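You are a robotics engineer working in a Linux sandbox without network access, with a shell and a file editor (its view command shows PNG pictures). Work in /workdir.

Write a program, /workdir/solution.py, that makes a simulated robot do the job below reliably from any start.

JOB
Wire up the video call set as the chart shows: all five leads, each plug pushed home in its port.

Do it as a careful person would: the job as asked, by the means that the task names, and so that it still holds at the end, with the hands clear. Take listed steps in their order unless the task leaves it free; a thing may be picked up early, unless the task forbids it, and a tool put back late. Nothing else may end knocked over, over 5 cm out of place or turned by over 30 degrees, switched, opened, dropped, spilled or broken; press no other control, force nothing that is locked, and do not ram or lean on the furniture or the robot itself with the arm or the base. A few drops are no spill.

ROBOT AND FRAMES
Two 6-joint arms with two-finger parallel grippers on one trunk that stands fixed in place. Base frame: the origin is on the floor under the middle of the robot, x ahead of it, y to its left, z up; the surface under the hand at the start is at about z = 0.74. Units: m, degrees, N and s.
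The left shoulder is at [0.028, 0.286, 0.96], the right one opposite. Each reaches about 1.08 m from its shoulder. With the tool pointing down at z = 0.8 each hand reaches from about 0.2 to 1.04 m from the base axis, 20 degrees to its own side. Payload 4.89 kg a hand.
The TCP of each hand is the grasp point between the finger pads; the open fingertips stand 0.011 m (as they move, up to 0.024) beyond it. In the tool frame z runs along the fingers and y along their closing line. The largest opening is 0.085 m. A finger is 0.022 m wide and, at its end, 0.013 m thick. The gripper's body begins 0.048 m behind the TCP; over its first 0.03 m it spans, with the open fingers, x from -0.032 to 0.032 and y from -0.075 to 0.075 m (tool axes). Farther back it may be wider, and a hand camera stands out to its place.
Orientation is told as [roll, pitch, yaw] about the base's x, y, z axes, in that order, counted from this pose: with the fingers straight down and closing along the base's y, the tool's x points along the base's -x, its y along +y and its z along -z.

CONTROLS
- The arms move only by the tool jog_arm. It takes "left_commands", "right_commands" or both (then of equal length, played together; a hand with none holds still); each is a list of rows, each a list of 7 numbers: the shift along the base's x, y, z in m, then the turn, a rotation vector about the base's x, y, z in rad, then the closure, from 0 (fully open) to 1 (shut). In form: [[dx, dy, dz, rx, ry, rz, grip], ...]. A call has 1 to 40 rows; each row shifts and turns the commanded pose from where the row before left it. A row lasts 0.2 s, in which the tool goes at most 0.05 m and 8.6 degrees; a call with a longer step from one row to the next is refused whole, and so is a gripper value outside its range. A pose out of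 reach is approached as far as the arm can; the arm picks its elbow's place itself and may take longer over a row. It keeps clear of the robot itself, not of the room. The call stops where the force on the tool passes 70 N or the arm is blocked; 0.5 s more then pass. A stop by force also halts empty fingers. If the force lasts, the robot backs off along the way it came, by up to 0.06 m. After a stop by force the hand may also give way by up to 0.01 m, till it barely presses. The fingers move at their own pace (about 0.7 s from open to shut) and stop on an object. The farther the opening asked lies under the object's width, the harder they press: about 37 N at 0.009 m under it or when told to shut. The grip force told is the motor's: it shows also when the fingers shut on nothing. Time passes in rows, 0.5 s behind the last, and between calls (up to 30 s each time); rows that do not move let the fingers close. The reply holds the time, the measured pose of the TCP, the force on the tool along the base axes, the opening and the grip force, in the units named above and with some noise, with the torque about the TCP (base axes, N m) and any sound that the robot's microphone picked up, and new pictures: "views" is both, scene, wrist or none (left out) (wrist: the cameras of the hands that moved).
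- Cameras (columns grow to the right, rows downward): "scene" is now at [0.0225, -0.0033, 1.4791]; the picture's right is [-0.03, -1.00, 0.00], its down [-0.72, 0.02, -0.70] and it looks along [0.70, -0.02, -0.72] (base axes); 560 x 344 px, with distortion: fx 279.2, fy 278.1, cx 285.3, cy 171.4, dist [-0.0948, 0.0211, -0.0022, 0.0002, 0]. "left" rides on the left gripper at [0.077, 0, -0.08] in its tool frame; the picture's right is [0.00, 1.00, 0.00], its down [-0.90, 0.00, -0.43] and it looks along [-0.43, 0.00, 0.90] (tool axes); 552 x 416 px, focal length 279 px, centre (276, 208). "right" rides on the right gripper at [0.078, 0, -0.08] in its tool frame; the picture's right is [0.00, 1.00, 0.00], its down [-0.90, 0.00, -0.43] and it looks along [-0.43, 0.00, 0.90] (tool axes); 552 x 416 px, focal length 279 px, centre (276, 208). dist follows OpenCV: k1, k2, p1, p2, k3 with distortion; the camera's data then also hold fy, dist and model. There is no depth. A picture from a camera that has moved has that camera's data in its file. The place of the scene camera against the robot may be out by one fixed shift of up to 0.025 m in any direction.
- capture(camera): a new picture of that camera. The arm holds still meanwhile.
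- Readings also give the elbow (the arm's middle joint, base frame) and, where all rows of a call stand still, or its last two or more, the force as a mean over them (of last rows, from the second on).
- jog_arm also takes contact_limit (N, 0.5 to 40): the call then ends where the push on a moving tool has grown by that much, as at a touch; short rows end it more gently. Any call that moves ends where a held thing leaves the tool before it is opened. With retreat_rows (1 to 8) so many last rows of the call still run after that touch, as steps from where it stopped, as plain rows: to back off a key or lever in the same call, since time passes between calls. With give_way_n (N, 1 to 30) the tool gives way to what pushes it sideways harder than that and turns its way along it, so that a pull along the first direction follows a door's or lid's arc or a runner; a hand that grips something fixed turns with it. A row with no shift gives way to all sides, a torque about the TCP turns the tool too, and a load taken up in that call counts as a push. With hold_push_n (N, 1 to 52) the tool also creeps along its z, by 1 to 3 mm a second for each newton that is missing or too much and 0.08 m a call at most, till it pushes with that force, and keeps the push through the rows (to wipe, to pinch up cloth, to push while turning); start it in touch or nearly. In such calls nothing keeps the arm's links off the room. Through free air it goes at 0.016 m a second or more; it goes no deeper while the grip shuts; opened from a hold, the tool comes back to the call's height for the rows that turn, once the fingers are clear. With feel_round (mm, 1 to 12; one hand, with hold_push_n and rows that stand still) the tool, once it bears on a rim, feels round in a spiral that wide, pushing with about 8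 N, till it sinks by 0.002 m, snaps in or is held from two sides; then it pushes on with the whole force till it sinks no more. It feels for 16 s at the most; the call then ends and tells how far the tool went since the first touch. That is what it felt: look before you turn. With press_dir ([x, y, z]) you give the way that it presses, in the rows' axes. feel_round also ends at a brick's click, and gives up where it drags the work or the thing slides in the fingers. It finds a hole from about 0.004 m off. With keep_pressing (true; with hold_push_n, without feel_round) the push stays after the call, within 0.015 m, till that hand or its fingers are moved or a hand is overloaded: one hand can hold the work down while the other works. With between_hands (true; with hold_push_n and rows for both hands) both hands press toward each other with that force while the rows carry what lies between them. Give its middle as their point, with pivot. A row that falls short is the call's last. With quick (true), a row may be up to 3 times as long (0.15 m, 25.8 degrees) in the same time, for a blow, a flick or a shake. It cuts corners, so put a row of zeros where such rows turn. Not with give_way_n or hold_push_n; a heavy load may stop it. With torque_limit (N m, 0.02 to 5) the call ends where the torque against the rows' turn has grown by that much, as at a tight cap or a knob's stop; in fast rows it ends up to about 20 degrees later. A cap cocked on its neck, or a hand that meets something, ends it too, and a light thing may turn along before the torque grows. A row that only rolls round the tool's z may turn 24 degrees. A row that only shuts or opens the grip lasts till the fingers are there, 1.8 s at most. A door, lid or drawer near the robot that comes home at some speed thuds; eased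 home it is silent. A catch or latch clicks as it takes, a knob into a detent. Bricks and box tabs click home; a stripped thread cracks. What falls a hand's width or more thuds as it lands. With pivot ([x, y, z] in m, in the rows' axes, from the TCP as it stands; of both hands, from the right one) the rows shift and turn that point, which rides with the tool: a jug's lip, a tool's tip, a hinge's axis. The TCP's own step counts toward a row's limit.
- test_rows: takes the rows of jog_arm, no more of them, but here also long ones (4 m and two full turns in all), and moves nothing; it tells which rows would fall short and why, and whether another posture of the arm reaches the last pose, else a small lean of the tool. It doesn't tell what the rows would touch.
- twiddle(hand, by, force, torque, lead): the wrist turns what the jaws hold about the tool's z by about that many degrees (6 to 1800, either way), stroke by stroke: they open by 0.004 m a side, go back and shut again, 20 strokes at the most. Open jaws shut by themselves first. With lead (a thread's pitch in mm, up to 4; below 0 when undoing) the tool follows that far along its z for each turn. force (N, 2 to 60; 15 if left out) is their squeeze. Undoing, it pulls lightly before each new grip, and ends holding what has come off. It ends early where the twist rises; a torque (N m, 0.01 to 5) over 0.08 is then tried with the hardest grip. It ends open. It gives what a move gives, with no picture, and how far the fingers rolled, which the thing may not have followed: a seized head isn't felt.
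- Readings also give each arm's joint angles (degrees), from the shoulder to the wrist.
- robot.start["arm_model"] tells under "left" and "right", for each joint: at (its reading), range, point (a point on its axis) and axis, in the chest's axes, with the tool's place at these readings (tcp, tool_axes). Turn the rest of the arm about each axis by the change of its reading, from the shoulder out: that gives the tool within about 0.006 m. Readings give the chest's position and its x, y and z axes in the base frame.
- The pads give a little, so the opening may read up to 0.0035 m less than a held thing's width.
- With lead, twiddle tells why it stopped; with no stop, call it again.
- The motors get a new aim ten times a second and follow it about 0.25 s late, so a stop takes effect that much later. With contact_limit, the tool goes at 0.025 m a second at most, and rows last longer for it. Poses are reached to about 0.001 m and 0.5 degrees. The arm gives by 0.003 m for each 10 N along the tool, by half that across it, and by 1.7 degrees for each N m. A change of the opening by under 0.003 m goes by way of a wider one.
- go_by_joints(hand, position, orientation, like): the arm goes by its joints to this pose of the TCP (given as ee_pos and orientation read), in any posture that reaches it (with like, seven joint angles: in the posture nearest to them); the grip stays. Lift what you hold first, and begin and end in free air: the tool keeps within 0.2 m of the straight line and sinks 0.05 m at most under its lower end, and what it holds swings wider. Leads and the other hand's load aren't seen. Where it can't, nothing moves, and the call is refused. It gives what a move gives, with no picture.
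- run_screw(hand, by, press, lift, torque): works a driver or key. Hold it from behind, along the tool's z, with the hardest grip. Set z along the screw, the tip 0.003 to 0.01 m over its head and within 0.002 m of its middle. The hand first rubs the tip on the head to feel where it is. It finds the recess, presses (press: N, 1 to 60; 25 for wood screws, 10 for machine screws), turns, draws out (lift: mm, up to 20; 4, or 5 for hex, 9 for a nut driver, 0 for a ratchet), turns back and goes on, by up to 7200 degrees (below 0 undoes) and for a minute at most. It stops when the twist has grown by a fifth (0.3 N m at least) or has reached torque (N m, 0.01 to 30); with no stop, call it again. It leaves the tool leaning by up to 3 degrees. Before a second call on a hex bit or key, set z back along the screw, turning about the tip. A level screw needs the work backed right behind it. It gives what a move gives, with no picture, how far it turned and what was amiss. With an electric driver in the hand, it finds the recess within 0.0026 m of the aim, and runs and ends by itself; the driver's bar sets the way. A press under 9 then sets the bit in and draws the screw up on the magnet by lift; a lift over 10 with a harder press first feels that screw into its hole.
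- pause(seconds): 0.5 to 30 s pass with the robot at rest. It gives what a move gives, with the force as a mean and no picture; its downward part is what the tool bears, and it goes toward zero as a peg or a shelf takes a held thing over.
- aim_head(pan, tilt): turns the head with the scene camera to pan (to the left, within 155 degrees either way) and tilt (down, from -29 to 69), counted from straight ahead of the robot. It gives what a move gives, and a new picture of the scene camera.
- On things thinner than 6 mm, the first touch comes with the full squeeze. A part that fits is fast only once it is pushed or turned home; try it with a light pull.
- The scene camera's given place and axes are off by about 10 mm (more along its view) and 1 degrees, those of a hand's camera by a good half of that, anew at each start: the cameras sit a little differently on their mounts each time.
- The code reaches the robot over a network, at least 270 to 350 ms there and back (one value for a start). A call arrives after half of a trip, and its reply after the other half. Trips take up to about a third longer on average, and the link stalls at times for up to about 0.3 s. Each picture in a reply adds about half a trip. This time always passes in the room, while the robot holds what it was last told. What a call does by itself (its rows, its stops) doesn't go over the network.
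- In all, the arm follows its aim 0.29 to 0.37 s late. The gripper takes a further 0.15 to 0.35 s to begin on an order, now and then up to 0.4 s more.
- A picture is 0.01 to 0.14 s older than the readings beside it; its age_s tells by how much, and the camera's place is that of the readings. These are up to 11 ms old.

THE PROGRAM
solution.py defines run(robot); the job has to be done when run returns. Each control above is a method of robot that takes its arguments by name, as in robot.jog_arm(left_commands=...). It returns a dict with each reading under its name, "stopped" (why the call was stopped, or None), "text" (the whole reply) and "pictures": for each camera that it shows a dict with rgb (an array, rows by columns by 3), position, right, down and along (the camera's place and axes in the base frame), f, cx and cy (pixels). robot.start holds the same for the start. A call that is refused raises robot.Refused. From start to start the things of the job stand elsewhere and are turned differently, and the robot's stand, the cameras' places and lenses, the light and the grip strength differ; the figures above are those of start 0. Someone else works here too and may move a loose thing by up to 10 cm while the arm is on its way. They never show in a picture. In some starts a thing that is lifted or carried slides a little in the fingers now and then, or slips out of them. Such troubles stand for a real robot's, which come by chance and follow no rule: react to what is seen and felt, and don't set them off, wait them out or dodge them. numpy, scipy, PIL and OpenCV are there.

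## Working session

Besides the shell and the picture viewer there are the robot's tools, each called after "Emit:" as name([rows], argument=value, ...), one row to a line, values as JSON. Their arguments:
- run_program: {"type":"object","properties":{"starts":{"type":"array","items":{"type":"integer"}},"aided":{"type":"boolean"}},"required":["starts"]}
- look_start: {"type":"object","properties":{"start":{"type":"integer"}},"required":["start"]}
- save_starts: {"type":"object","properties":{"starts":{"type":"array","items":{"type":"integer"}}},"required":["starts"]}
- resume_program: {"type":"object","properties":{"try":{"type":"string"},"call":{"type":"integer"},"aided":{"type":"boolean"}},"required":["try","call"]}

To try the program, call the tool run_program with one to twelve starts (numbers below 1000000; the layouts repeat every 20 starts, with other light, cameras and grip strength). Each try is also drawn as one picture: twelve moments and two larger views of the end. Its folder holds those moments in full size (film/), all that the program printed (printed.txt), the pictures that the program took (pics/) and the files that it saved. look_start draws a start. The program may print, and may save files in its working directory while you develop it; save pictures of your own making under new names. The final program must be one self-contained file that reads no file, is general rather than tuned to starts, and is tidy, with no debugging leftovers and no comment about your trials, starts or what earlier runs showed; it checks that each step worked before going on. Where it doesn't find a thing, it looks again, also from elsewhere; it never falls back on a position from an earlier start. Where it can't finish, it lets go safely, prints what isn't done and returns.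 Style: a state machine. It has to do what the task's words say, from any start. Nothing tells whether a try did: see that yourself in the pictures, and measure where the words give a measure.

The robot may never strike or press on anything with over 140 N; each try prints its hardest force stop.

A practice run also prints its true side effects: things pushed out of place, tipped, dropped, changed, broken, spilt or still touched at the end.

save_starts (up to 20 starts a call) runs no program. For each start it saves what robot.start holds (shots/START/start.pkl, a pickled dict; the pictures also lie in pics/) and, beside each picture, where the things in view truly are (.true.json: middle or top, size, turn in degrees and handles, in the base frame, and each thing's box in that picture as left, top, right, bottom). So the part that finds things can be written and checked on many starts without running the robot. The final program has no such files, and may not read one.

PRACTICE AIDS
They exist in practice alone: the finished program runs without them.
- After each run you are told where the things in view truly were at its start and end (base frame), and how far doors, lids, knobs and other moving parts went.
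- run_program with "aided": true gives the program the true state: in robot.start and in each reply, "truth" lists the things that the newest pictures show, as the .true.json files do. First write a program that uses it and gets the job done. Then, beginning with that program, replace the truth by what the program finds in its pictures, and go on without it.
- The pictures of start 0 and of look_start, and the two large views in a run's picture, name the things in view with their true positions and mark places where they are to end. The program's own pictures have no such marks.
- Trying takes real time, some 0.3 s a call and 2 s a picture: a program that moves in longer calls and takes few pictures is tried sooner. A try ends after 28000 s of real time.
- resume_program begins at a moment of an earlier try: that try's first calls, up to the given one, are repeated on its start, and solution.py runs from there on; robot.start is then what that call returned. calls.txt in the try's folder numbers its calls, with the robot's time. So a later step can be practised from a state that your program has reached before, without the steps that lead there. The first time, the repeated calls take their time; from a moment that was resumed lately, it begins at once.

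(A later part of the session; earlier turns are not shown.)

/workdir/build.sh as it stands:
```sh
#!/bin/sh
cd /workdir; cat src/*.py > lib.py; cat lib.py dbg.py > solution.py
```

Emit:
run_program(starts=[64,60], aided=true)

```text
start 64: the program ran to its end; ended at 775 s after 395 calls; force stops 0; side effects: none; picture: runs/023_start64/film.png
truly, at the start (base frame, m): green lead middle [0.597, 0.093, 0.742]; green plug middle [0.689, 0.055, 0.745], turned -89.0 degrees; green plug middle [0.691, -0.005, 0.745], turned -89.0 degrees; red lead middle [0.53, 0.268, 0.742]; red plug middle [0.662, 0.286, 0.745], turned -96.0 degrees; red plug middle [0.656, 0.226, 0.745], turned -96.0 degrees; blue lead middle [0.478, 0.036, 0.742]; blue plug middle [0.61, 0.054, 0.745], turned -95.0 degrees; blue plug middle [0.604, -0.006, 0.745], turned -95.0 degrees; yellow lead middle [0.455, -0.297, 0.742]; yellow plug middle [0.555, -0.207, 0.746], turned -61.0 degrees; yellow plug middle [0.585, -0.259, 0.746], turned -61.0 degrees; white lead middle [0.591, -0.168, 0.742]; white plug middle [0.707, -0.153, 0.746], turned -75.0 degrees; white plug middle [0.723, -0.211, 0.746], turned -75.0 degrees; wiring chart middle [0.956, -0.03, 0.883], turned -90.0 degrees
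truly, at the end (base frame, m): green lead middle [0.671, 0.199, 0.776]; green plug middle [0.753, 0.308, 0.77], turned -90.0 degrees; green plug middle [0.753, 0.142, 0.77], turned -89.0 degrees; red lead middle [0.624, 0.152, 0.754]; red plug middle [0.749, 0.226, 0.77], turned -90.0 degrees; red plug middle [0.749, 0.082, 0.77], turned -90.0 degrees; blue lead middle [0.623, -0.022, 0.754]; blue plug middle [0.75, 0.022, 0.77], turned -90.0 degrees; blue plug middle [0.751, -0.058, 0.77], turned -90.0 degrees; yellow lead middle [0.625, -0.185, 0.753]; yellow plug middle [0.754, -0.118, 0.77], turned -90.0 degrees; yellow plug middle [0.753, -0.258, 0.77], turned -90.0 degrees; white lead middle [0.638, -0.208, 0.754]; white plug middle [0.751, -0.178, 0.77], turned -90.0 degrees; white plug middle [0.751, -0.318, 0.77], turned -91.0 degrees; power supply middle [0.57, 0.45, 0.781], turned 0.0 degrees
All five leads are plugged in.

start 60: the program ran to its end; ended at 801 s after 399 calls; force stops 0; side effects: none; picture: runs/023_start60/film.png
truly, at the start (base frame, m): green lead middle [0.584, 0.083, 0.742]; green plug middle [0.715, 0.106, 0.745], turned -93.0 degrees; green plug middle [0.713, 0.032, 0.745], turned -103.0 degrees; red lead middle [0.645, 0.259, 0.742]; red plug middle [0.774, 0.23, 0.745], turned -116.0 degrees; red plug middle [0.748, 0.176, 0.745], turned -116.0 degrees; blue lead middle [0.659, 0.049, 0.743]; blue plug middle [0.787, 0.072, 0.745], turned -89.0 degrees; blue plug middle [0.79, 0.012, 0.745], turned -95.0 degrees; yellow lead middle [0.574, -0.235, 0.743]; yellow plug middle [0.703, -0.19, 0.746], turned -84.0 degrees; yellow plug middle [0.705, -0.25, 0.746], turned -78.0 degrees; white lead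 middle [0.679, -0.209, 0.742]; white plug middle [0.802, -0.165, 0.746], turned -84.0 degrees; white plug middle [0.812, -0.224, 0.746], turned -83.0 degrees; power supply middle [0.67, 0.4, 0.781], turned 0.0 degrees
truly, at the end (base frame, m): green lead middle [0.731, 0.151, 0.755]; green plug middle [0.853, 0.092, 0.77], turned -90.0 degrees; red lead middle [0.725, 0.117, 0.755]; red plug middle [0.849, 0.176, 0.771], turned -90.0 degrees; red plug middle [0.849, 0.032, 0.77], turned -90.0 degrees; blue lead middle [0.723, -0.072, 0.754]; blue plug middle [0.851, -0.028, 0.77], turned -90.0 degrees; yellow lead middle [0.727, -0.255, 0.753]; yellow plug middle [0.854, -0.168, 0.77], turned -90.0 degrees; yellow plug middle [0.854, -0.308, 0.77], turned -90.0 degrees; white lead middle [0.727, -0.28, 0.754]; white plug middle [0.851, -0.228, 0.77], turned -90.0 degrees; white plug middle [0.851, -0.368, 0.77], turned -90.0 degrees; power supply middle [0.67, 0.4, 0.781], turned 0.0 degrees; blue drive middle [0.76, -0.54, 0.748], turned -94.0 degrees; orange drive middle [0.61, -0.54, 0.748], turned -87.0 degrees
All five leads are plugged in.
```

```bash
cd /workdir && ./build.sh && cp lib.py solution.py && cp lib.py old/lib_final1.py && python3 -c "import solution" && wc solution.py && awk 'length>120' solution.py; grep -n "#" solution.py | cut -c1-150; grep -n -i "open(\|pickle\|truth\|debug\|trial\|print(" solution.py | cut -c1-150; grep -n '"""' solution.py | cut -c1-135 | sed 's/  */ /g' | head -100
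```

```text
 1357  8064 68241 solution.py
19:# The chart's ports from left to right: colour, and nominal place along the row of boxes.
28:# Each lead's plug: its body (length, width, height), the radius of its edges, the length of its metal tip,
29:# the port's hole, whether that is round, and the mix of colour channels in which the plug stands out.
88:# ---------------------------------------------------------------- pictures
228:# ---------------------------------------------------------------- the row of boxes
415:# ---------------------------------------------------------------- plugs
637:# ---------------------------------------------------------------- which plug next
681:# ---------------------------------------------------------------- how to grip it
837:# ---------------------------------------------------------------- the hands
897:# ---------------------------------------------------------------- the job
936:        # The lead in turn, and the plug in work: who takes it where and how, what follows the grasp, and how it then
937:        # sits in the tool frame. A plug of another lead is only taken out of the way.
951:    # ------------------------------------------------------------ moves and looks
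1120:    # ------------------------------------------------------------ states
946:                print(f"The step {state.name} broke off:", fault)
1345:            print("Not done: the row of boxes was not found, so no lead is plugged in.")
1352:        print("Not done (ports counted from the left): " + ", ".join(faults) if faults
1:"""Wires up the video call set: five leads, ten plugs, each pushed home in the port of its colour."""
61: """Tool orientation with the fingers leaning forward by tilt, heading along yaw."""
66: """How far the fingertips stand beyond the TCP; they swing on links as the gripper shuts."""
83: """A grid of points that fills a box."""
91: """A hand camera: its mount in the tool frame and the colour balance that makes the table's wood neutral."""
115: """One picture of a hand camera, with the tool's pose and the opening at that moment. In the hand's own shade,
116: white takes on some of the wood's colour."""
135: """The points at height z that the pixels show."""
146: """The image's values at a grid of points of the room."""
150: """How much each pixel looks like that lead's colour, from 0 to 1."""
171: """A mix of the channels that is high on that lead and near zero on wood, lit or shaded."""
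175: """The share of bare wood on a ring round a point of the table."""
183: """A mask of the hand's own fingers."""
198: """Which of the pixels lie outside the picture or on the fingers."""
203: """The image's values at a list or a grid of pixels."""
213: """A blurred rectangle or disc."""
220: """Offset (columns, rows) of the highest score from the middle, to a fraction of a cell; None if it is unclear."""
231: """The boxes' front plane and the ports in it. Its frame: x into the boxes, y to the left, z up from the table."""
261: """Points of the boxes' fronts and tops, the webcam, the microphone and what stands on the next table."""
272: """Finds the line of coloured strips that matches the chart; returns the row and the number of strips seen."""
297: """The pixel of a port's hole or of its coloured strip, sought within reach of where it is expected."""
332: """A corner of a finger pad's grey edge, and how well that edge fits the picture at shifts of up to reach."""
345: """Sets the camera's place on its mount so that both open finger pads are where the picture shows them."""
358: """The place of a finger pad's corner and the pixel where it is seen, or None."""
366: """The ports' holes and strips that the view shows: their indices, heights and pixels."""
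376: """Fits the row and the cameras' mounts to the ports and finger pads in the views; returns the marks' misses."""
407: """Corrects the view's distance from the boxes by the line, beside that port, where their front meets the wood."""
424: """A plug's body: its middle and its axes (x toward the metal tip, z across its flat side)."""
439: """The plug shifted along, and turned about, its own axes."""
443: """Points that fill the body, the metal tip and the sleeve."""
451: """The picture's circles (centres, radii) of balls that round off the body at these places of its core."""
458: """The body's outline, but for where the cable leaves it: places of the core, pixels and outward normals."""
476: """Which of the pixels show the body."""
483: """How well the lead's colour fills the body, and how well the start of the cable."""
492: """High where the lead's colour fills the body and the cable behind it, and nothing around them."""
503: """Where the picture shows the body's outline, in the form of Plug.outline, and the number of places looked at."""
523: """Moves the plug, as far as spread allows along and about its axes, till its outline fits the view."""
543: """Fits a plug that lies on the table about there; its quality is low unless outline, colour and place all suit."""
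553: """Finds a plug again that may have been pushed aside a little."""
560: """The plugs of that colour that lie on the table before the boxes, the clearest first."""
581: """The plugs without those that were found twice, the clearest first."""
590: """The plug as it sits when it is home in that port."""
596: """How far the farther front corner of the plug in that port stands off the box; None if no plug shows there."""
606: """Where on the table the leads in the view would be if they ran at these heights; the plug itself is left out."""
618: """Follows the cable over the table from its plug on; yields points of it with their headings away from the plug."""
644: """About how the lead's cable will run over the table once both its plugs are in."""
652: """Whether the loose plug lies so near that port that a plug in it leaves the fingers no room."""
658: """The leads with loose plugs, in the order in which they cover each other least. One that is half plugged in
659: comes first, since its free end is dragged about when a lead under it is moved."""
673: """Whether, of a lead's two loose plugs, this one would be carried more toward the other, and so push it about."""
690: """A place for the fingers on a thing that lies on the table. With an entry, they come down shut at that offset,
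691: slip in sideways and only then open; the exits are the steps that bring the thing out from under others."""
701: """How much higher than at its lowest corner the fingertips' slanting edge is where the plug's body begins."""
706: """The middle of the fingertips when their lowest corner is that high over the table."""
718: """About how far the nearest point stays outside the gripper, the space between its fingers and its camera."""
728: """Whether a cable lies where fingers with that heading and opening come down."""
734: """What stands round a loose plug: the boxes, the other plugs and the start of the seated ones' cables, bent away
735: as far as is harmless, as solid points; and the cables that may be pushed aside."""
757: """Whether the hand, holding the plug like this, can push it home and open there."""
764: """Finds the nearest offset at which shut fingers can come down free of cables, to push them off from there."""
775: """The first grip that is free of cables, else the most upright one, made shallow so as to stay above them."""
800: """The grips with which the plug can be taken straight to its port."""
805: """The grips with which it can at least be laid elsewhere: on its body, or else on its sleeve."""
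814: """Grips along the plug's cable, first those with no other cable beside them."""
825: """A place near by, in about that direction, where the plug would lie clear of everything."""
840: """One arm: its readings, the pose that it was last told to hold, and its camera."""
860: """Plays the rows, and keeps the aim in step with the arm."""
874: """Goes straight to a pose; returns whether the call ran to its end."""
926: """The state machine. Each state has a method of its name, which returns the next state."""
954: """Brings the open, empty hand to a place of the row's frame, high enough over all plugs."""
964: """The hand for work at these places along the row; the other one makes room for it."""
974: """A picture from above a place of the row's frame, as nearly as the boxes and the microphone allow."""
980: """Looks closely at a port, thrice unless all is well: how far its plug stands out, or None if none is in it."""
992: """Looks closely at a seated plug; returns the state that it calls for, if any."""
1015: """The lead's loose plugs; where the overviews miss one, it looks from nearer and from elsewhere."""
1032: """The loose plugs under the ports that they are to go to, so that a lead's two ends don't cross."""
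1045: """How often this plug was tried where it lies now."""
1052: """The tool's pose that puts the held plug where that one is."""
1057: """The tool's pose with the held plug home in its port."""
1068: """Lowers the hand, easing off at a touch; returns whether it got within leeway of the place."""
1076: """Looks between the hovering fingers and follows a shifted plug; returns whether it can be gripped."""
1097: """Opens till the fingers are free of whatever they held, and draws back."""
1108: """Grips a plug in its port, deep and from wide in case it sags or is askew; returns whether it holds."""
1123: """Finds the row of boxes, and measures it and the cameras' mounts from several sides."""
1148: """Checks that the seated plugs are still in, finds the loose ones and picks the next."""
1175: """Looks at the plug from above and plans the grip: for the port if there is room, else to lay it free."""
1212: """Brings the open fingers just above their place, pushing cables aside, and checks that the plug is there."""
1226: """Lowers and shuts the fingers, checks what they hold, and brings it out from under whatever hangs over it."""
1243: """Lifts the plug and brings it before its port."""
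1257: """Whether the plug has snapped in, or else is all the way in and withstands a light pull."""
1271: """Pushes the plug home; if its tip meets the box's front instead, feels round for the port."""
1288: """Lets go of the plug in its port. One that has not snapped in may only be jammed, so it is checked at once."""
1297: """Lays the plug on a free spot, heading for the boxes as nearly as the wrist allows, to be gripped anew."""
1312: """Takes out a plug that hems in a loose one, to lay it aside till that one is gone."""
1323: """Draws a hemmed-in plug into the open by its cable."""
1334: """Looks closely at every port."""
1338: """Grips a plug that may not be home in its port, to push it again."""
1343: """Takes the hands away and tells what isn't done."""
```

```bash
cd /workdir && cmp solution.py lib.py && cmp solution.py old/lib_final1.py && wc solution.py && ls runs | tail -30
```

```text
 1357  8064 68241 solution.py
020_start36
020_start38
020_start40
020_start41
021_start40
021_start42
021_start43
021_start44
021_start45
021_start46
021_start47
021_start48
021_start49
021_start50
021_start51
021_start52
022_start53
022_start54
022_start55
022_start56
022_start57
022_start58
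022_start59
022_start60
022_start61
022_start62
022_start64
022_start66
023_start60
023_start64
```

```bash
cd /workdir && sed -n 1,420p solution.py
```

```text
"""Wires up the video call set: five leads, ten plugs, each pushed home in the port of its colour."""
from collections import Counter, namedtuple
from enum import Enum, auto
from itertools import combinations, permutations

import cv2
import numpy as np
from scipy import ndimage
from scipy.optimize import least_squares
from scipy.spatial.distance import cdist
from scipy.spatial.transform import Rotation

MM = 0.001
AHEAD, LEFT, UP = np.eye(3)
TOOL_DOWN = np.diag([-1.0, 1.0, -1.0])
TABLE_Z = 0.74
WOOD = np.array([137.0, 107.0, 72.0], np.float32)

# The chart's ports from left to right: colour, and nominal place along the row of boxes.
PORTS = [("green", 0.326), ("red", 0.244), ("green", 0.160), ("red", 0.100), ("blue", 0.040),
         ("blue", -0.040), ("yellow", -0.100), ("white", -0.160), ("yellow", -0.240), ("white", -0.300)]
PORT_HEIGHT = 0.030
RIM_WIDTH = 0.0011
STRIP_HEIGHT = 0.0134
STRIP_SIZE = (0.028, 0.006)
FOOT_RECESS = 0.0023

# Each lead's plug: its body (length, width, height), the radius of its edges, the length of its metal tip,
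# the port's hole, whether that is round, and the mix of colour channels in which the plug stands out.
Kind = namedtuple("Kind", "body radius tip hole is_round mix")
KINDS = {"red": Kind((0.030, 0.020, 0.0105), 0.0017, 0.009, (0.0145, 0.0050), False, (1.0, -1.0, 0.0)),
         "green": Kind((0.028, 0.011, 0.011), 0.0029, 0.014, (0.0040, 0.0040), True, (-1.0, 1.0, 0.0)),
         "blue": Kind((0.028, 0.017, 0.0095), 0.0016, 0.009, (0.0125, 0.0050), False, (-1.0, 0.0, 1.0)),
         "yellow": Kind((0.026, 0.015, 0.013), 0.0018, 0.013, (0.0122, 0.0085), False, (0.5, 0.5, -1.0)),
         "white": Kind((0.028, 0.012, 0.012), 0.0026, 0.010, (0.0060, 0.0060), True, (-0.7, 0.0, 1.0))}
SLEEVE_LENGTH = 0.010
SLEEVE_RADIUS = 0.0035
LOOP_DEPTH = 0.21
CABLE_WIDTH = 0.004

FULL_OPENING = 0.085
PAD_HALF_WIDTH = 0.011
PAD_LENGTH = 0.0372
PAD_EDGE_OFFSET = 0.0042
PAD_EDGE_WIDTH = 0.0064


def turn(axis, degrees):
    return Rotation.from_euler(axis, degrees, degrees=True).as_matrix()


def rotation(vector):
    return cv2.Rodrigues(np.array(vector, float))[0]


def rotation_vector(matrix):
    return Rotation.from_matrix(matrix).as_rotvec()


def tool_axes(yaw, tilt, roll=0.0):
    """Tool orientation with the fingers leaning forward by tilt, heading along yaw."""
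    return turn("z", yaw) @ turn("x", roll) @ turn("y", -tilt) @ TOOL_DOWN


def fingertip(opening):
    """How far the fingertips stand beyond the TCP; they swing on links as the gripper shuts."""
    return np.sqrt(0.0575 ** 2 - (opening / 2 - 0.0057) ** 2) - 0.0333


def ramp(value, low, high):
    return np.clip((value - low) / (high - low), 0.0, 1.0)


def heading(yaw):
    return turn("z", yaw) @ AHEAD


def wrapped(degrees):
    return (degrees + 180.0) % 360.0 - 180.0


def box_points(low, high, step):
    """A grid of points that fills a box."""
    lines = [np.linspace(a, b, int(np.ceil((b - a) / step)) + 1) for a, b in zip(low, high)]
    return np.stack(np.meshgrid(*lines), -1).reshape(-1, 3)


# ---------------------------------------------------------------- pictures

class Camera:
    """A hand camera: its mount in the tool frame and the colour balance that makes the table's wood neutral."""

    def __init__(self, picture, position, axes):
        self.position = (np.array(picture["position"], float) - position) @ axes
        told = np.array([picture["right"], picture["down"], picture["along"]], float).T
        self.axes = Rotation.from_matrix(axes.T @ told).as_matrix()
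        self.focal = float(picture["f"])
        self.centre = np.array([picture["cx"], picture["cy"]], float) - 0.5
        self.error = np.zeros(6)
        self.gain = np.ones(3, np.float32)

    def mount(self, error=None):
        error = self.error if error is None else error
        return self.position + self.axes @ error[:3], self.axes @ rotation(error[3:])

    def balance(self, rgb):
        hue, saturation, value = cv2.split(cv2.cvtColor(np.ascontiguousarray(rgb), cv2.COLOR_RGB2HSV))
        wood = (hue > 7) & (hue < 24) & (saturation > 75) & (saturation < 170) & (value > 60)
        if wood.mean() >= 0.05:
            self.gain = WOOD / np.median(rgb[wood], axis=0).astype(np.float32)
        return rgb.astype(np.float32) * self.gain


class View:
    """One picture of a hand camera, with the tool's pose and the opening at that moment. In the hand's own shade,
    white takes on some of the wood's colour."""

    def __init__(self, camera, rgb, position, axes, opening):
        self.camera = camera
        self.rgb = camera.balance(rgb)
        self.position, self.axes, self.opening = position, axes, opening
        self.is_shaded = False
        self.maps = {}

    def pose(self, error=None):
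        position, axes = self.camera.mount(error)
        return self.position + self.axes @ position, self.axes @ axes

    def project(self, points, error=None):
        position, axes = self.pose(error)
        local = (points - position) @ axes
        return local[..., :2] / np.maximum(local[..., 2:], 1e-3) * self.camera.focal + self.camera.centre

    def on_level(self, pixels, z):
        """The points at height z that the pixels show."""
        position, axes = self.pose()
        rays = np.c_[(pixels - self.camera.centre) / self.camera.focal, np.ones(len(pixels))] @ axes.T
        return position + rays * (z - position[2]) / np.minimum(rays[:, 2:], -1e-3)

    def inside(self, pixels, margin=2):
        height, width = self.rgb.shape[:2]
        return ((pixels[..., 0] > margin) & (pixels[..., 0] < width - 1 - margin)
                & (pixels[..., 1] > margin) & (pixels[..., 1] < height - 1 - margin))

    def sample(self, image, points):
        """The image's values at a grid of points of the room."""
        return pick(image, self.project(points))

    def colour(self, name):
        """How much each pixel looks like that lead's colour, from 0 to 1."""
        if name not in self.maps:
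            r, g, b = cv2.split(cv2.GaussianBlur(self.rgb, (0, 0), 0.6))
            if name == "red":
                score = ramp((r - np.maximum(g, b)) / (r + 15), 0.33, 0.52)
            elif name == "green":
                score = ramp((g - np.maximum(r, b)) / (g + 15), 0.06, 0.28)
            elif name == "blue":
                score = ramp((b - r) / (b + 15), 0.15, 0.45) * ramp((b - g) / (b + 15), 0.05, 0.2)
            elif name == "yellow":
                score = (ramp((g - b) / (g + 15), 0.42, 0.66) * ramp(g / (r + 1), 0.6, 0.7)
                         * ramp(r / (g + 1), 0.9, 1.05))
            elif self.is_shaded:
                score = (ramp(b / (r + 1), 0.54, 0.64) * ramp(b, 30, 45) * ramp(r / (b + 1), 0.8, 0.95)
                         * (1 - self.fingers()))
            else:
                score = ramp(b / (r + 1), 0.64, 0.78) * ramp(b, 65, 95) * ramp(r / (b + 1), 0.8, 0.95)
            self.maps[name] = score.astype(np.float32)
        return self.maps[name]

    def contrast(self, name):
        """A mix of the channels that is high on that lead and near zero on wood, lit or shaded."""
        return (self.rgb / WOOD) @ np.float32(KINDS[name].mix)

    def wood_around(self, point):
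        """The share of bare wood on a ring round a point of the table."""
        angles = np.linspace(0, 2 * np.pi, 24, endpoint=False)
        pixels = self.project(point + 0.024 * np.c_[np.cos(angles), np.sin(angles), 0 * angles])
        r, g, b = (pick(self.rgb, pixels) / WOOD).T
        wood = (g > 0.3) & (abs(r - g) < 0.2 * g) & (abs(b - g) < 0.3 * g)
        return wood.sum() / max(np.sum(~self.hidden(pixels)), 8)

    def fingers(self):
        """A mask of the hand's own fingers."""
        if "fingers" not in self.maps:
            mask = np.zeros(self.rgb.shape[:2], np.float32)
            half, tip = self.opening / 2, fingertip(self.opening)
            for side in (1, -1):
                for y, z in (((half, half + 0.009), (tip - 0.04, tip + MM)),
                             ((half, half + 0.016), (tip - 0.04, tip - 0.007)),
                             ((half - 0.012 * ramp(half, 0.015, 0.04), half + 0.034), (tip - 0.075, tip - 0.036))):
                    corners = np.array([(x, side * b, c) for x in (-0.012, 0.012) for b in y for c in z])
                    outline = self.project(self.position + corners @ self.axes.T)
                    cv2.fillConvexPoly(mask, cv2.convexHull(np.int32(np.round(outline))), 1.0)
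            self.maps["fingers"] = mask
        return self.maps["fingers"]

    def hidden(self, pixels):
        """Which of the pixels lie outside the picture or on the fingers."""
        return ~self.inside(pixels) | (pick(self.fingers(), pixels) > 0.0)


def pick(image, pixels):
    """The image's values at a list or a grid of pixels."""
    grid = np.clip(pixels, -100, 2000).astype(np.float32).reshape(-1, *pixels.shape[-2:])
    return cv2.remap(image, grid, None, cv2.INTER_LINEAR).reshape(pixels.shape[:-1] + image.shape[2:])


def plane_grid(half_u, half_v, step):
    return np.meshgrid(*(np.arange(-round(half / step), round(half / step) + 1) * step for half in (half_u, half_v)))


def soft_shape(u, v, size, blur, is_round=False):
    """A blurred rectangle or disc."""
    if is_round:
        return ramp(size[0] / 2 - np.hypot(u, v), -blur, blur)
    return ramp(size[0] / 2 - abs(u), -blur, blur) * ramp(size[1] / 2 - abs(v), -blur, blur)


def peak(score, needed):
    """Offset (columns, rows) of the highest score from the middle, to a fraction of a cell; None if it is unclear."""
    i, j = np.unravel_index(np.argmax(score), score.shape)
    if score[i, j] < needed or not (0 < i < score.shape[0] - 1 and 0 < j < score.shape[1] - 1):
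        return None
    shift = [0.5 * (a - c) / min(a - 2 * b + c, -1e-9) for a, b, c in (score[i, j - 1:j + 2], score[i - 1:i + 2, j])]
    return np.array([j, i]) + shift - (np.array(score.shape[::-1]) - 1) / 2


# ---------------------------------------------------------------- the row of boxes

class Row:
    """The boxes' front plane and the ports in it. Its frame: x into the boxes, y to the left, z up from the table."""

    def __init__(self, x, y, yaw):
        self.values = np.r_[x, y, TABLE_Z, yaw, np.zeros(len(PORTS))]

    @property
    def table(self):
        return self.values[2]

    @property
    def yaw(self):
        return self.values[3]

    @property
    def axes(self):
        return rotation(UP * np.radians(self.yaw))

    def to_base(self, points):
        return np.asarray(points, float) @ self.axes.T + self.values[:3]

    def from_base(self, points):
        return (np.asarray(points, float) - self.values[:3]) @ self.axes

    def places(self):
        return np.array([place for _, place in PORTS]) + self.values[4:]

    def port(self, index, height=PORT_HEIGHT):
        return self.to_base([0.0, self.places()[index], height])

    def solid(self):
        """Points of the boxes' fronts and tops, the webcam, the microphone and what stands on the next table."""
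        mic, webcam = self.places()[:2]
        return self.to_base(np.vstack([box_points((0.0, -0.37, 0.0), (0.0, 0.39, 0.060), 0.006),
                                       box_points((0.012, -0.37, 0.066), (0.07, 0.39, 0.066), 0.012),
                                       box_points((0.008, webcam - 0.03, 0.102), (0.05, webcam + 0.03, 0.155), 0.01),
                                       box_points((0.025, mic - 0.01, 0.06), (0.06, mic + 0.01, 0.17), 0.013),
                                       box_points((0.002, mic - 0.02, 0.17), (0.04, mic + 0.02, 0.23), 0.013),
                                       box_points((-0.35, 0.44, 0.0), (0.0, 0.44, 0.09), 0.015)]))


def find_row(views):
    """Finds the line of coloured strips that matches the chart; returns the row and the number of strips seen."""
    step = 3 * MM
    xs, ys = np.arange(0.35, 1.15, step), np.arange(-0.8, 0.8, step)
    x, y = np.meshgrid(xs, ys, indexing="ij")
    grid = np.stack([x, y, np.full_like(x, TABLE_Z + STRIP_HEIGHT)], -1)
    maps = {}
    for name in ("green", "red", "blue", "yellow"):
        seen = [cv2.blur(view.sample(view.colour(name), grid), (7, 1)) for view in views]
        peaks = ndimage.maximum_filter(np.minimum(np.max(seen, axis=0) * 2, 1.0), (7, 5))
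        maps[name] = cv2.GaussianBlur(peaks, (0, 0), 1.5)
    best = (None, -1.0)
    for yaw in np.arange(-24, 25, 1.5):
        total = 0
        for name, place in PORTS:
            if name in maps:
                shift = turn("z", yaw) @ LEFT * place / step
                total = total + cv2.warpAffine(maps[name], np.float32([[1, 0, -shift[1]], [0, 1, -shift[0]]]),
                                               x.shape[::-1])
        i, j = np.unravel_index(np.argmax(total), total.shape)
        if total[i, j] > best[1]:
            best = (Row(xs[i], ys[j], yaw), float(total[i, j]))
    return best


def find_mark(view, row, index, is_hole, reach):
    """The pixel of a port's hole or of its coloured strip, sought within reach of where it is expected."""
    name = PORTS[index][0]
    size = np.array(KINDS[name].hole if is_hole else STRIP_SIZE)
    middle = row.port(index, PORT_HEIGHT if is_hole else STRIP_HEIGHT)
    plane = row.axes.T[1:]
    rough = reach > 5 * MM
    step = (0.8 if rough else 0.3) * MM
    half = size / 2 + 2.6 * MM
    u, v = plane_grid(*half, step)
    if not view.inside(view.project(middle + np.array([half, -half, half * [1, -1], half * [-1, 1]]) @ plane)).all():
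        return None
    blur = np.linalg.norm(middle - view.pose()[0]) / view.camera.focal
    is_round = is_hole and KINDS[name].is_round
    shapes = [soft_shape(u, v, size, blur, is_round)]
    grid = middle + np.stack(plane_grid(*(half + reach), step), -1) @ plane
    if rough:
        misfit = cv2.matchTemplate(view.sample(view.colour(name), grid), shapes[0].astype(np.float32), cv2.TM_SQDIFF)
        offset = peak(1 - misfit / shapes[0].sum(), 0.3)
    else:
        if is_hole:
            shapes.append(soft_shape(u, v, size + 2 * RIM_WIDTH, blur, is_round))
        basis = np.linalg.qr(np.stack([np.ones_like(u), u, v] + shapes, -1).reshape(u.size, -1))[0]
        basis = basis.T.reshape(-1, *u.shape).astype(np.float32)
        explained, spread = 0, 6.0 * u.size
        for image in cv2.split(view.sample(view.rgb, grid)):
            image = image - image.mean()
            parts = [cv2.matchTemplate(image, part, cv2.TM_CCORR) ** 2 for part in basis]
            explained = explained + sum(parts[3:])
            spread = (spread + cv2.matchTemplate(image * image, np.ones(u.shape, np.float32), cv2.TM_CCORR)
                      - sum(parts[:3]))
        offset = peak(explained / spread, 0.62 if is_hole else 0.8)
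    return None if offset is None else view.project(middle + offset * step @ plane)


def pad_match(view, side, reach, step):
    """A corner of a finger pad's grey edge, and how well that edge fits the picture at shifts of up to reach."""
    length = 0.020
    corner = view.position + view.axes @ [PAD_HALF_WIDTH, side * (view.opening / 2 + PAD_EDGE_OFFSET),
                                          fingertip(view.opening) - PAD_LENGTH]
    half = np.array([PAD_EDGE_WIDTH / 2 + 2 * MM, length / 2])
    u, v = plane_grid(*half, step)
    shape = soft_shape(u, v - 3 * MM, (PAD_EDGE_WIDTH, length), 2 * step).astype(np.float32)
    grid = np.stack(plane_grid(*(half + reach), step), -1) + [0.0, length / 2 - 3 * MM]
    image = view.sample(view.rgb.min(axis=2), corner + grid @ view.axes.T[1:])
    return corner, cv2.matchTemplate(image, shape, cv2.TM_CCOEFF_NORMED)


def place_camera(view):
    """Sets the camera's place on its mount so that both open finger pads are where the picture shows them."""
    camera, step, best = view.camera, 0.6 * MM, (0.0, None)
    for depth in np.arange(-0.045, 0.045, 1.5 * MM):
        camera.error = np.r_[0.0, 0.0, depth, np.zeros(3)]
        score = sum(pad_match(view, side, 0.024, step)[1] for side in (1, -1)) / 2
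        offset = peak(score, 0.6)
        if offset is not None and score.max() > best[0]:
            best = (score.max(), camera.error - np.r_[np.r_[0.0, offset * step] @ camera.axes, np.zeros(3)])
    camera.error = np.zeros(6) if best[1] is None else best[1]
    return best[0]


def find_pad(view, side):
    """The place of a finger pad's corner and the pixel where it is seen, or None."""
    step = 0.2 * MM
    corner, score = pad_match(view, side, 3 * MM, step)
    offset = peak(score, 0.75)
    return None if offset is None else (corner, view.project(corner + offset * step @ view.axes.T[1:]))


def sight_marks(row, view, reach):
    """The ports' holes and strips that the view shows: their indices, heights and pixels."""
    rough = reach > 5 * MM
    marks = [(index, PORT_HEIGHT if is_hole else STRIP_HEIGHT, find_mark(view, row, index, is_hole, reach))
             for index, (name, _) in enumerate(PORTS) for is_hole in (False, True)
             if not (rough and (is_hole or name == "white"))]
    marks = [mark for mark in marks if mark[2] is not None]
    return tuple(map(np.array, zip(*marks)))


def adjust(row, views, reach):
    """Fits the row and the cameras' mounts to the ports and finger pads in the views; returns the marks' misses."""
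    cameras = list(dict.fromkeys(view.camera for view in views))
    marks = [(view, sight_marks(row, view, reach)) for view in views]
    pads = [(view, find_pad(view, side)) for view in views for side in (1, -1)]
    count = len(row.values)
    prior = np.r_[row.values[:2], TABLE_Z, row.yaw, np.zeros(len(PORTS) + 6 * len(cameras))]
    spread = np.r_[0.05, 0.05, 0.5 * MM, 5.0, np.full(len(PORTS), 0.4 * MM),
                   np.tile([10 * MM] * 3 + [0.012] * 3, len(cameras))]
    noise = 1.5 if reach > 5 * MM else 0.5

    def misses(values):
        row.values = values[:count]
        errors = dict(zip(cameras, values[count:].reshape(-1, 6)))
        places = row.places()
        of_marks = [view.project(row.to_base(np.c_[0.0 * seen[0], places[seen[0]], seen[1]]), errors[view.camera])
                    - seen[2] for view, seen in marks if seen]
        of_pads = [view.project(seen[0], errors[view.camera]) - seen[1] for view, seen in pads if seen]
        return np.vstack([np.zeros((0, 2))] + of_marks), np.reshape(of_pads, (-1, 2))

    def residuals(values):
        of_marks, of_pads = misses(values)
        return np.r_[of_marks.ravel() / noise, of_pads.ravel() / 0.5, (values - prior) / spread]

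    values = np.r_[row.values, np.concatenate([camera.error for camera in cameras])]
    values = least_squares(residuals, values, x_scale=spread, loss="soft_l1", f_scale=1.5, max_nfev=30).x
    for camera, error in zip(cameras, values[count:].reshape(-1, 6)):
        camera.error = error
    return misses(values)[0]


def register(view, row, index):
    """Corrects the view's distance from the boxes by the line, beside that port, where their front meets the wood."""
    step = 0.25 * MM
    x, y = np.meshgrid(FOOT_RECESS + np.arange(-28, 29) * step, row.places()[index] + np.r_[-24:-12, 13:25] * MM)
    r, _, b = cv2.split(view.sample(view.rgb, row.to_base(np.stack([x, y, 0 * x], -1))))
    fall = -ndimage.gaussian_filter1d(np.median(r - 1.3 * b, axis=0), 4.0, order=1, mode="nearest")[16:-16]
    view.position = view.position - heading(row.yaw) * (np.argmax(fall) - len(fall) // 2) * step


# ---------------------------------------------------------------- plugs

CORNERS = np.array(np.meshgrid(*[(-1.0, 1.0)] * 3)).reshape(3, -1).T
ON_TABLE = (0.02, 0.02, 0.0003, 0.03, 0.03, 0.5)
IN_PORT = (0.008, 0.002, 0.0002, 0.005, 0.01, 0.06)
SURE, DOUBTFUL = 0.55, 0.45
```

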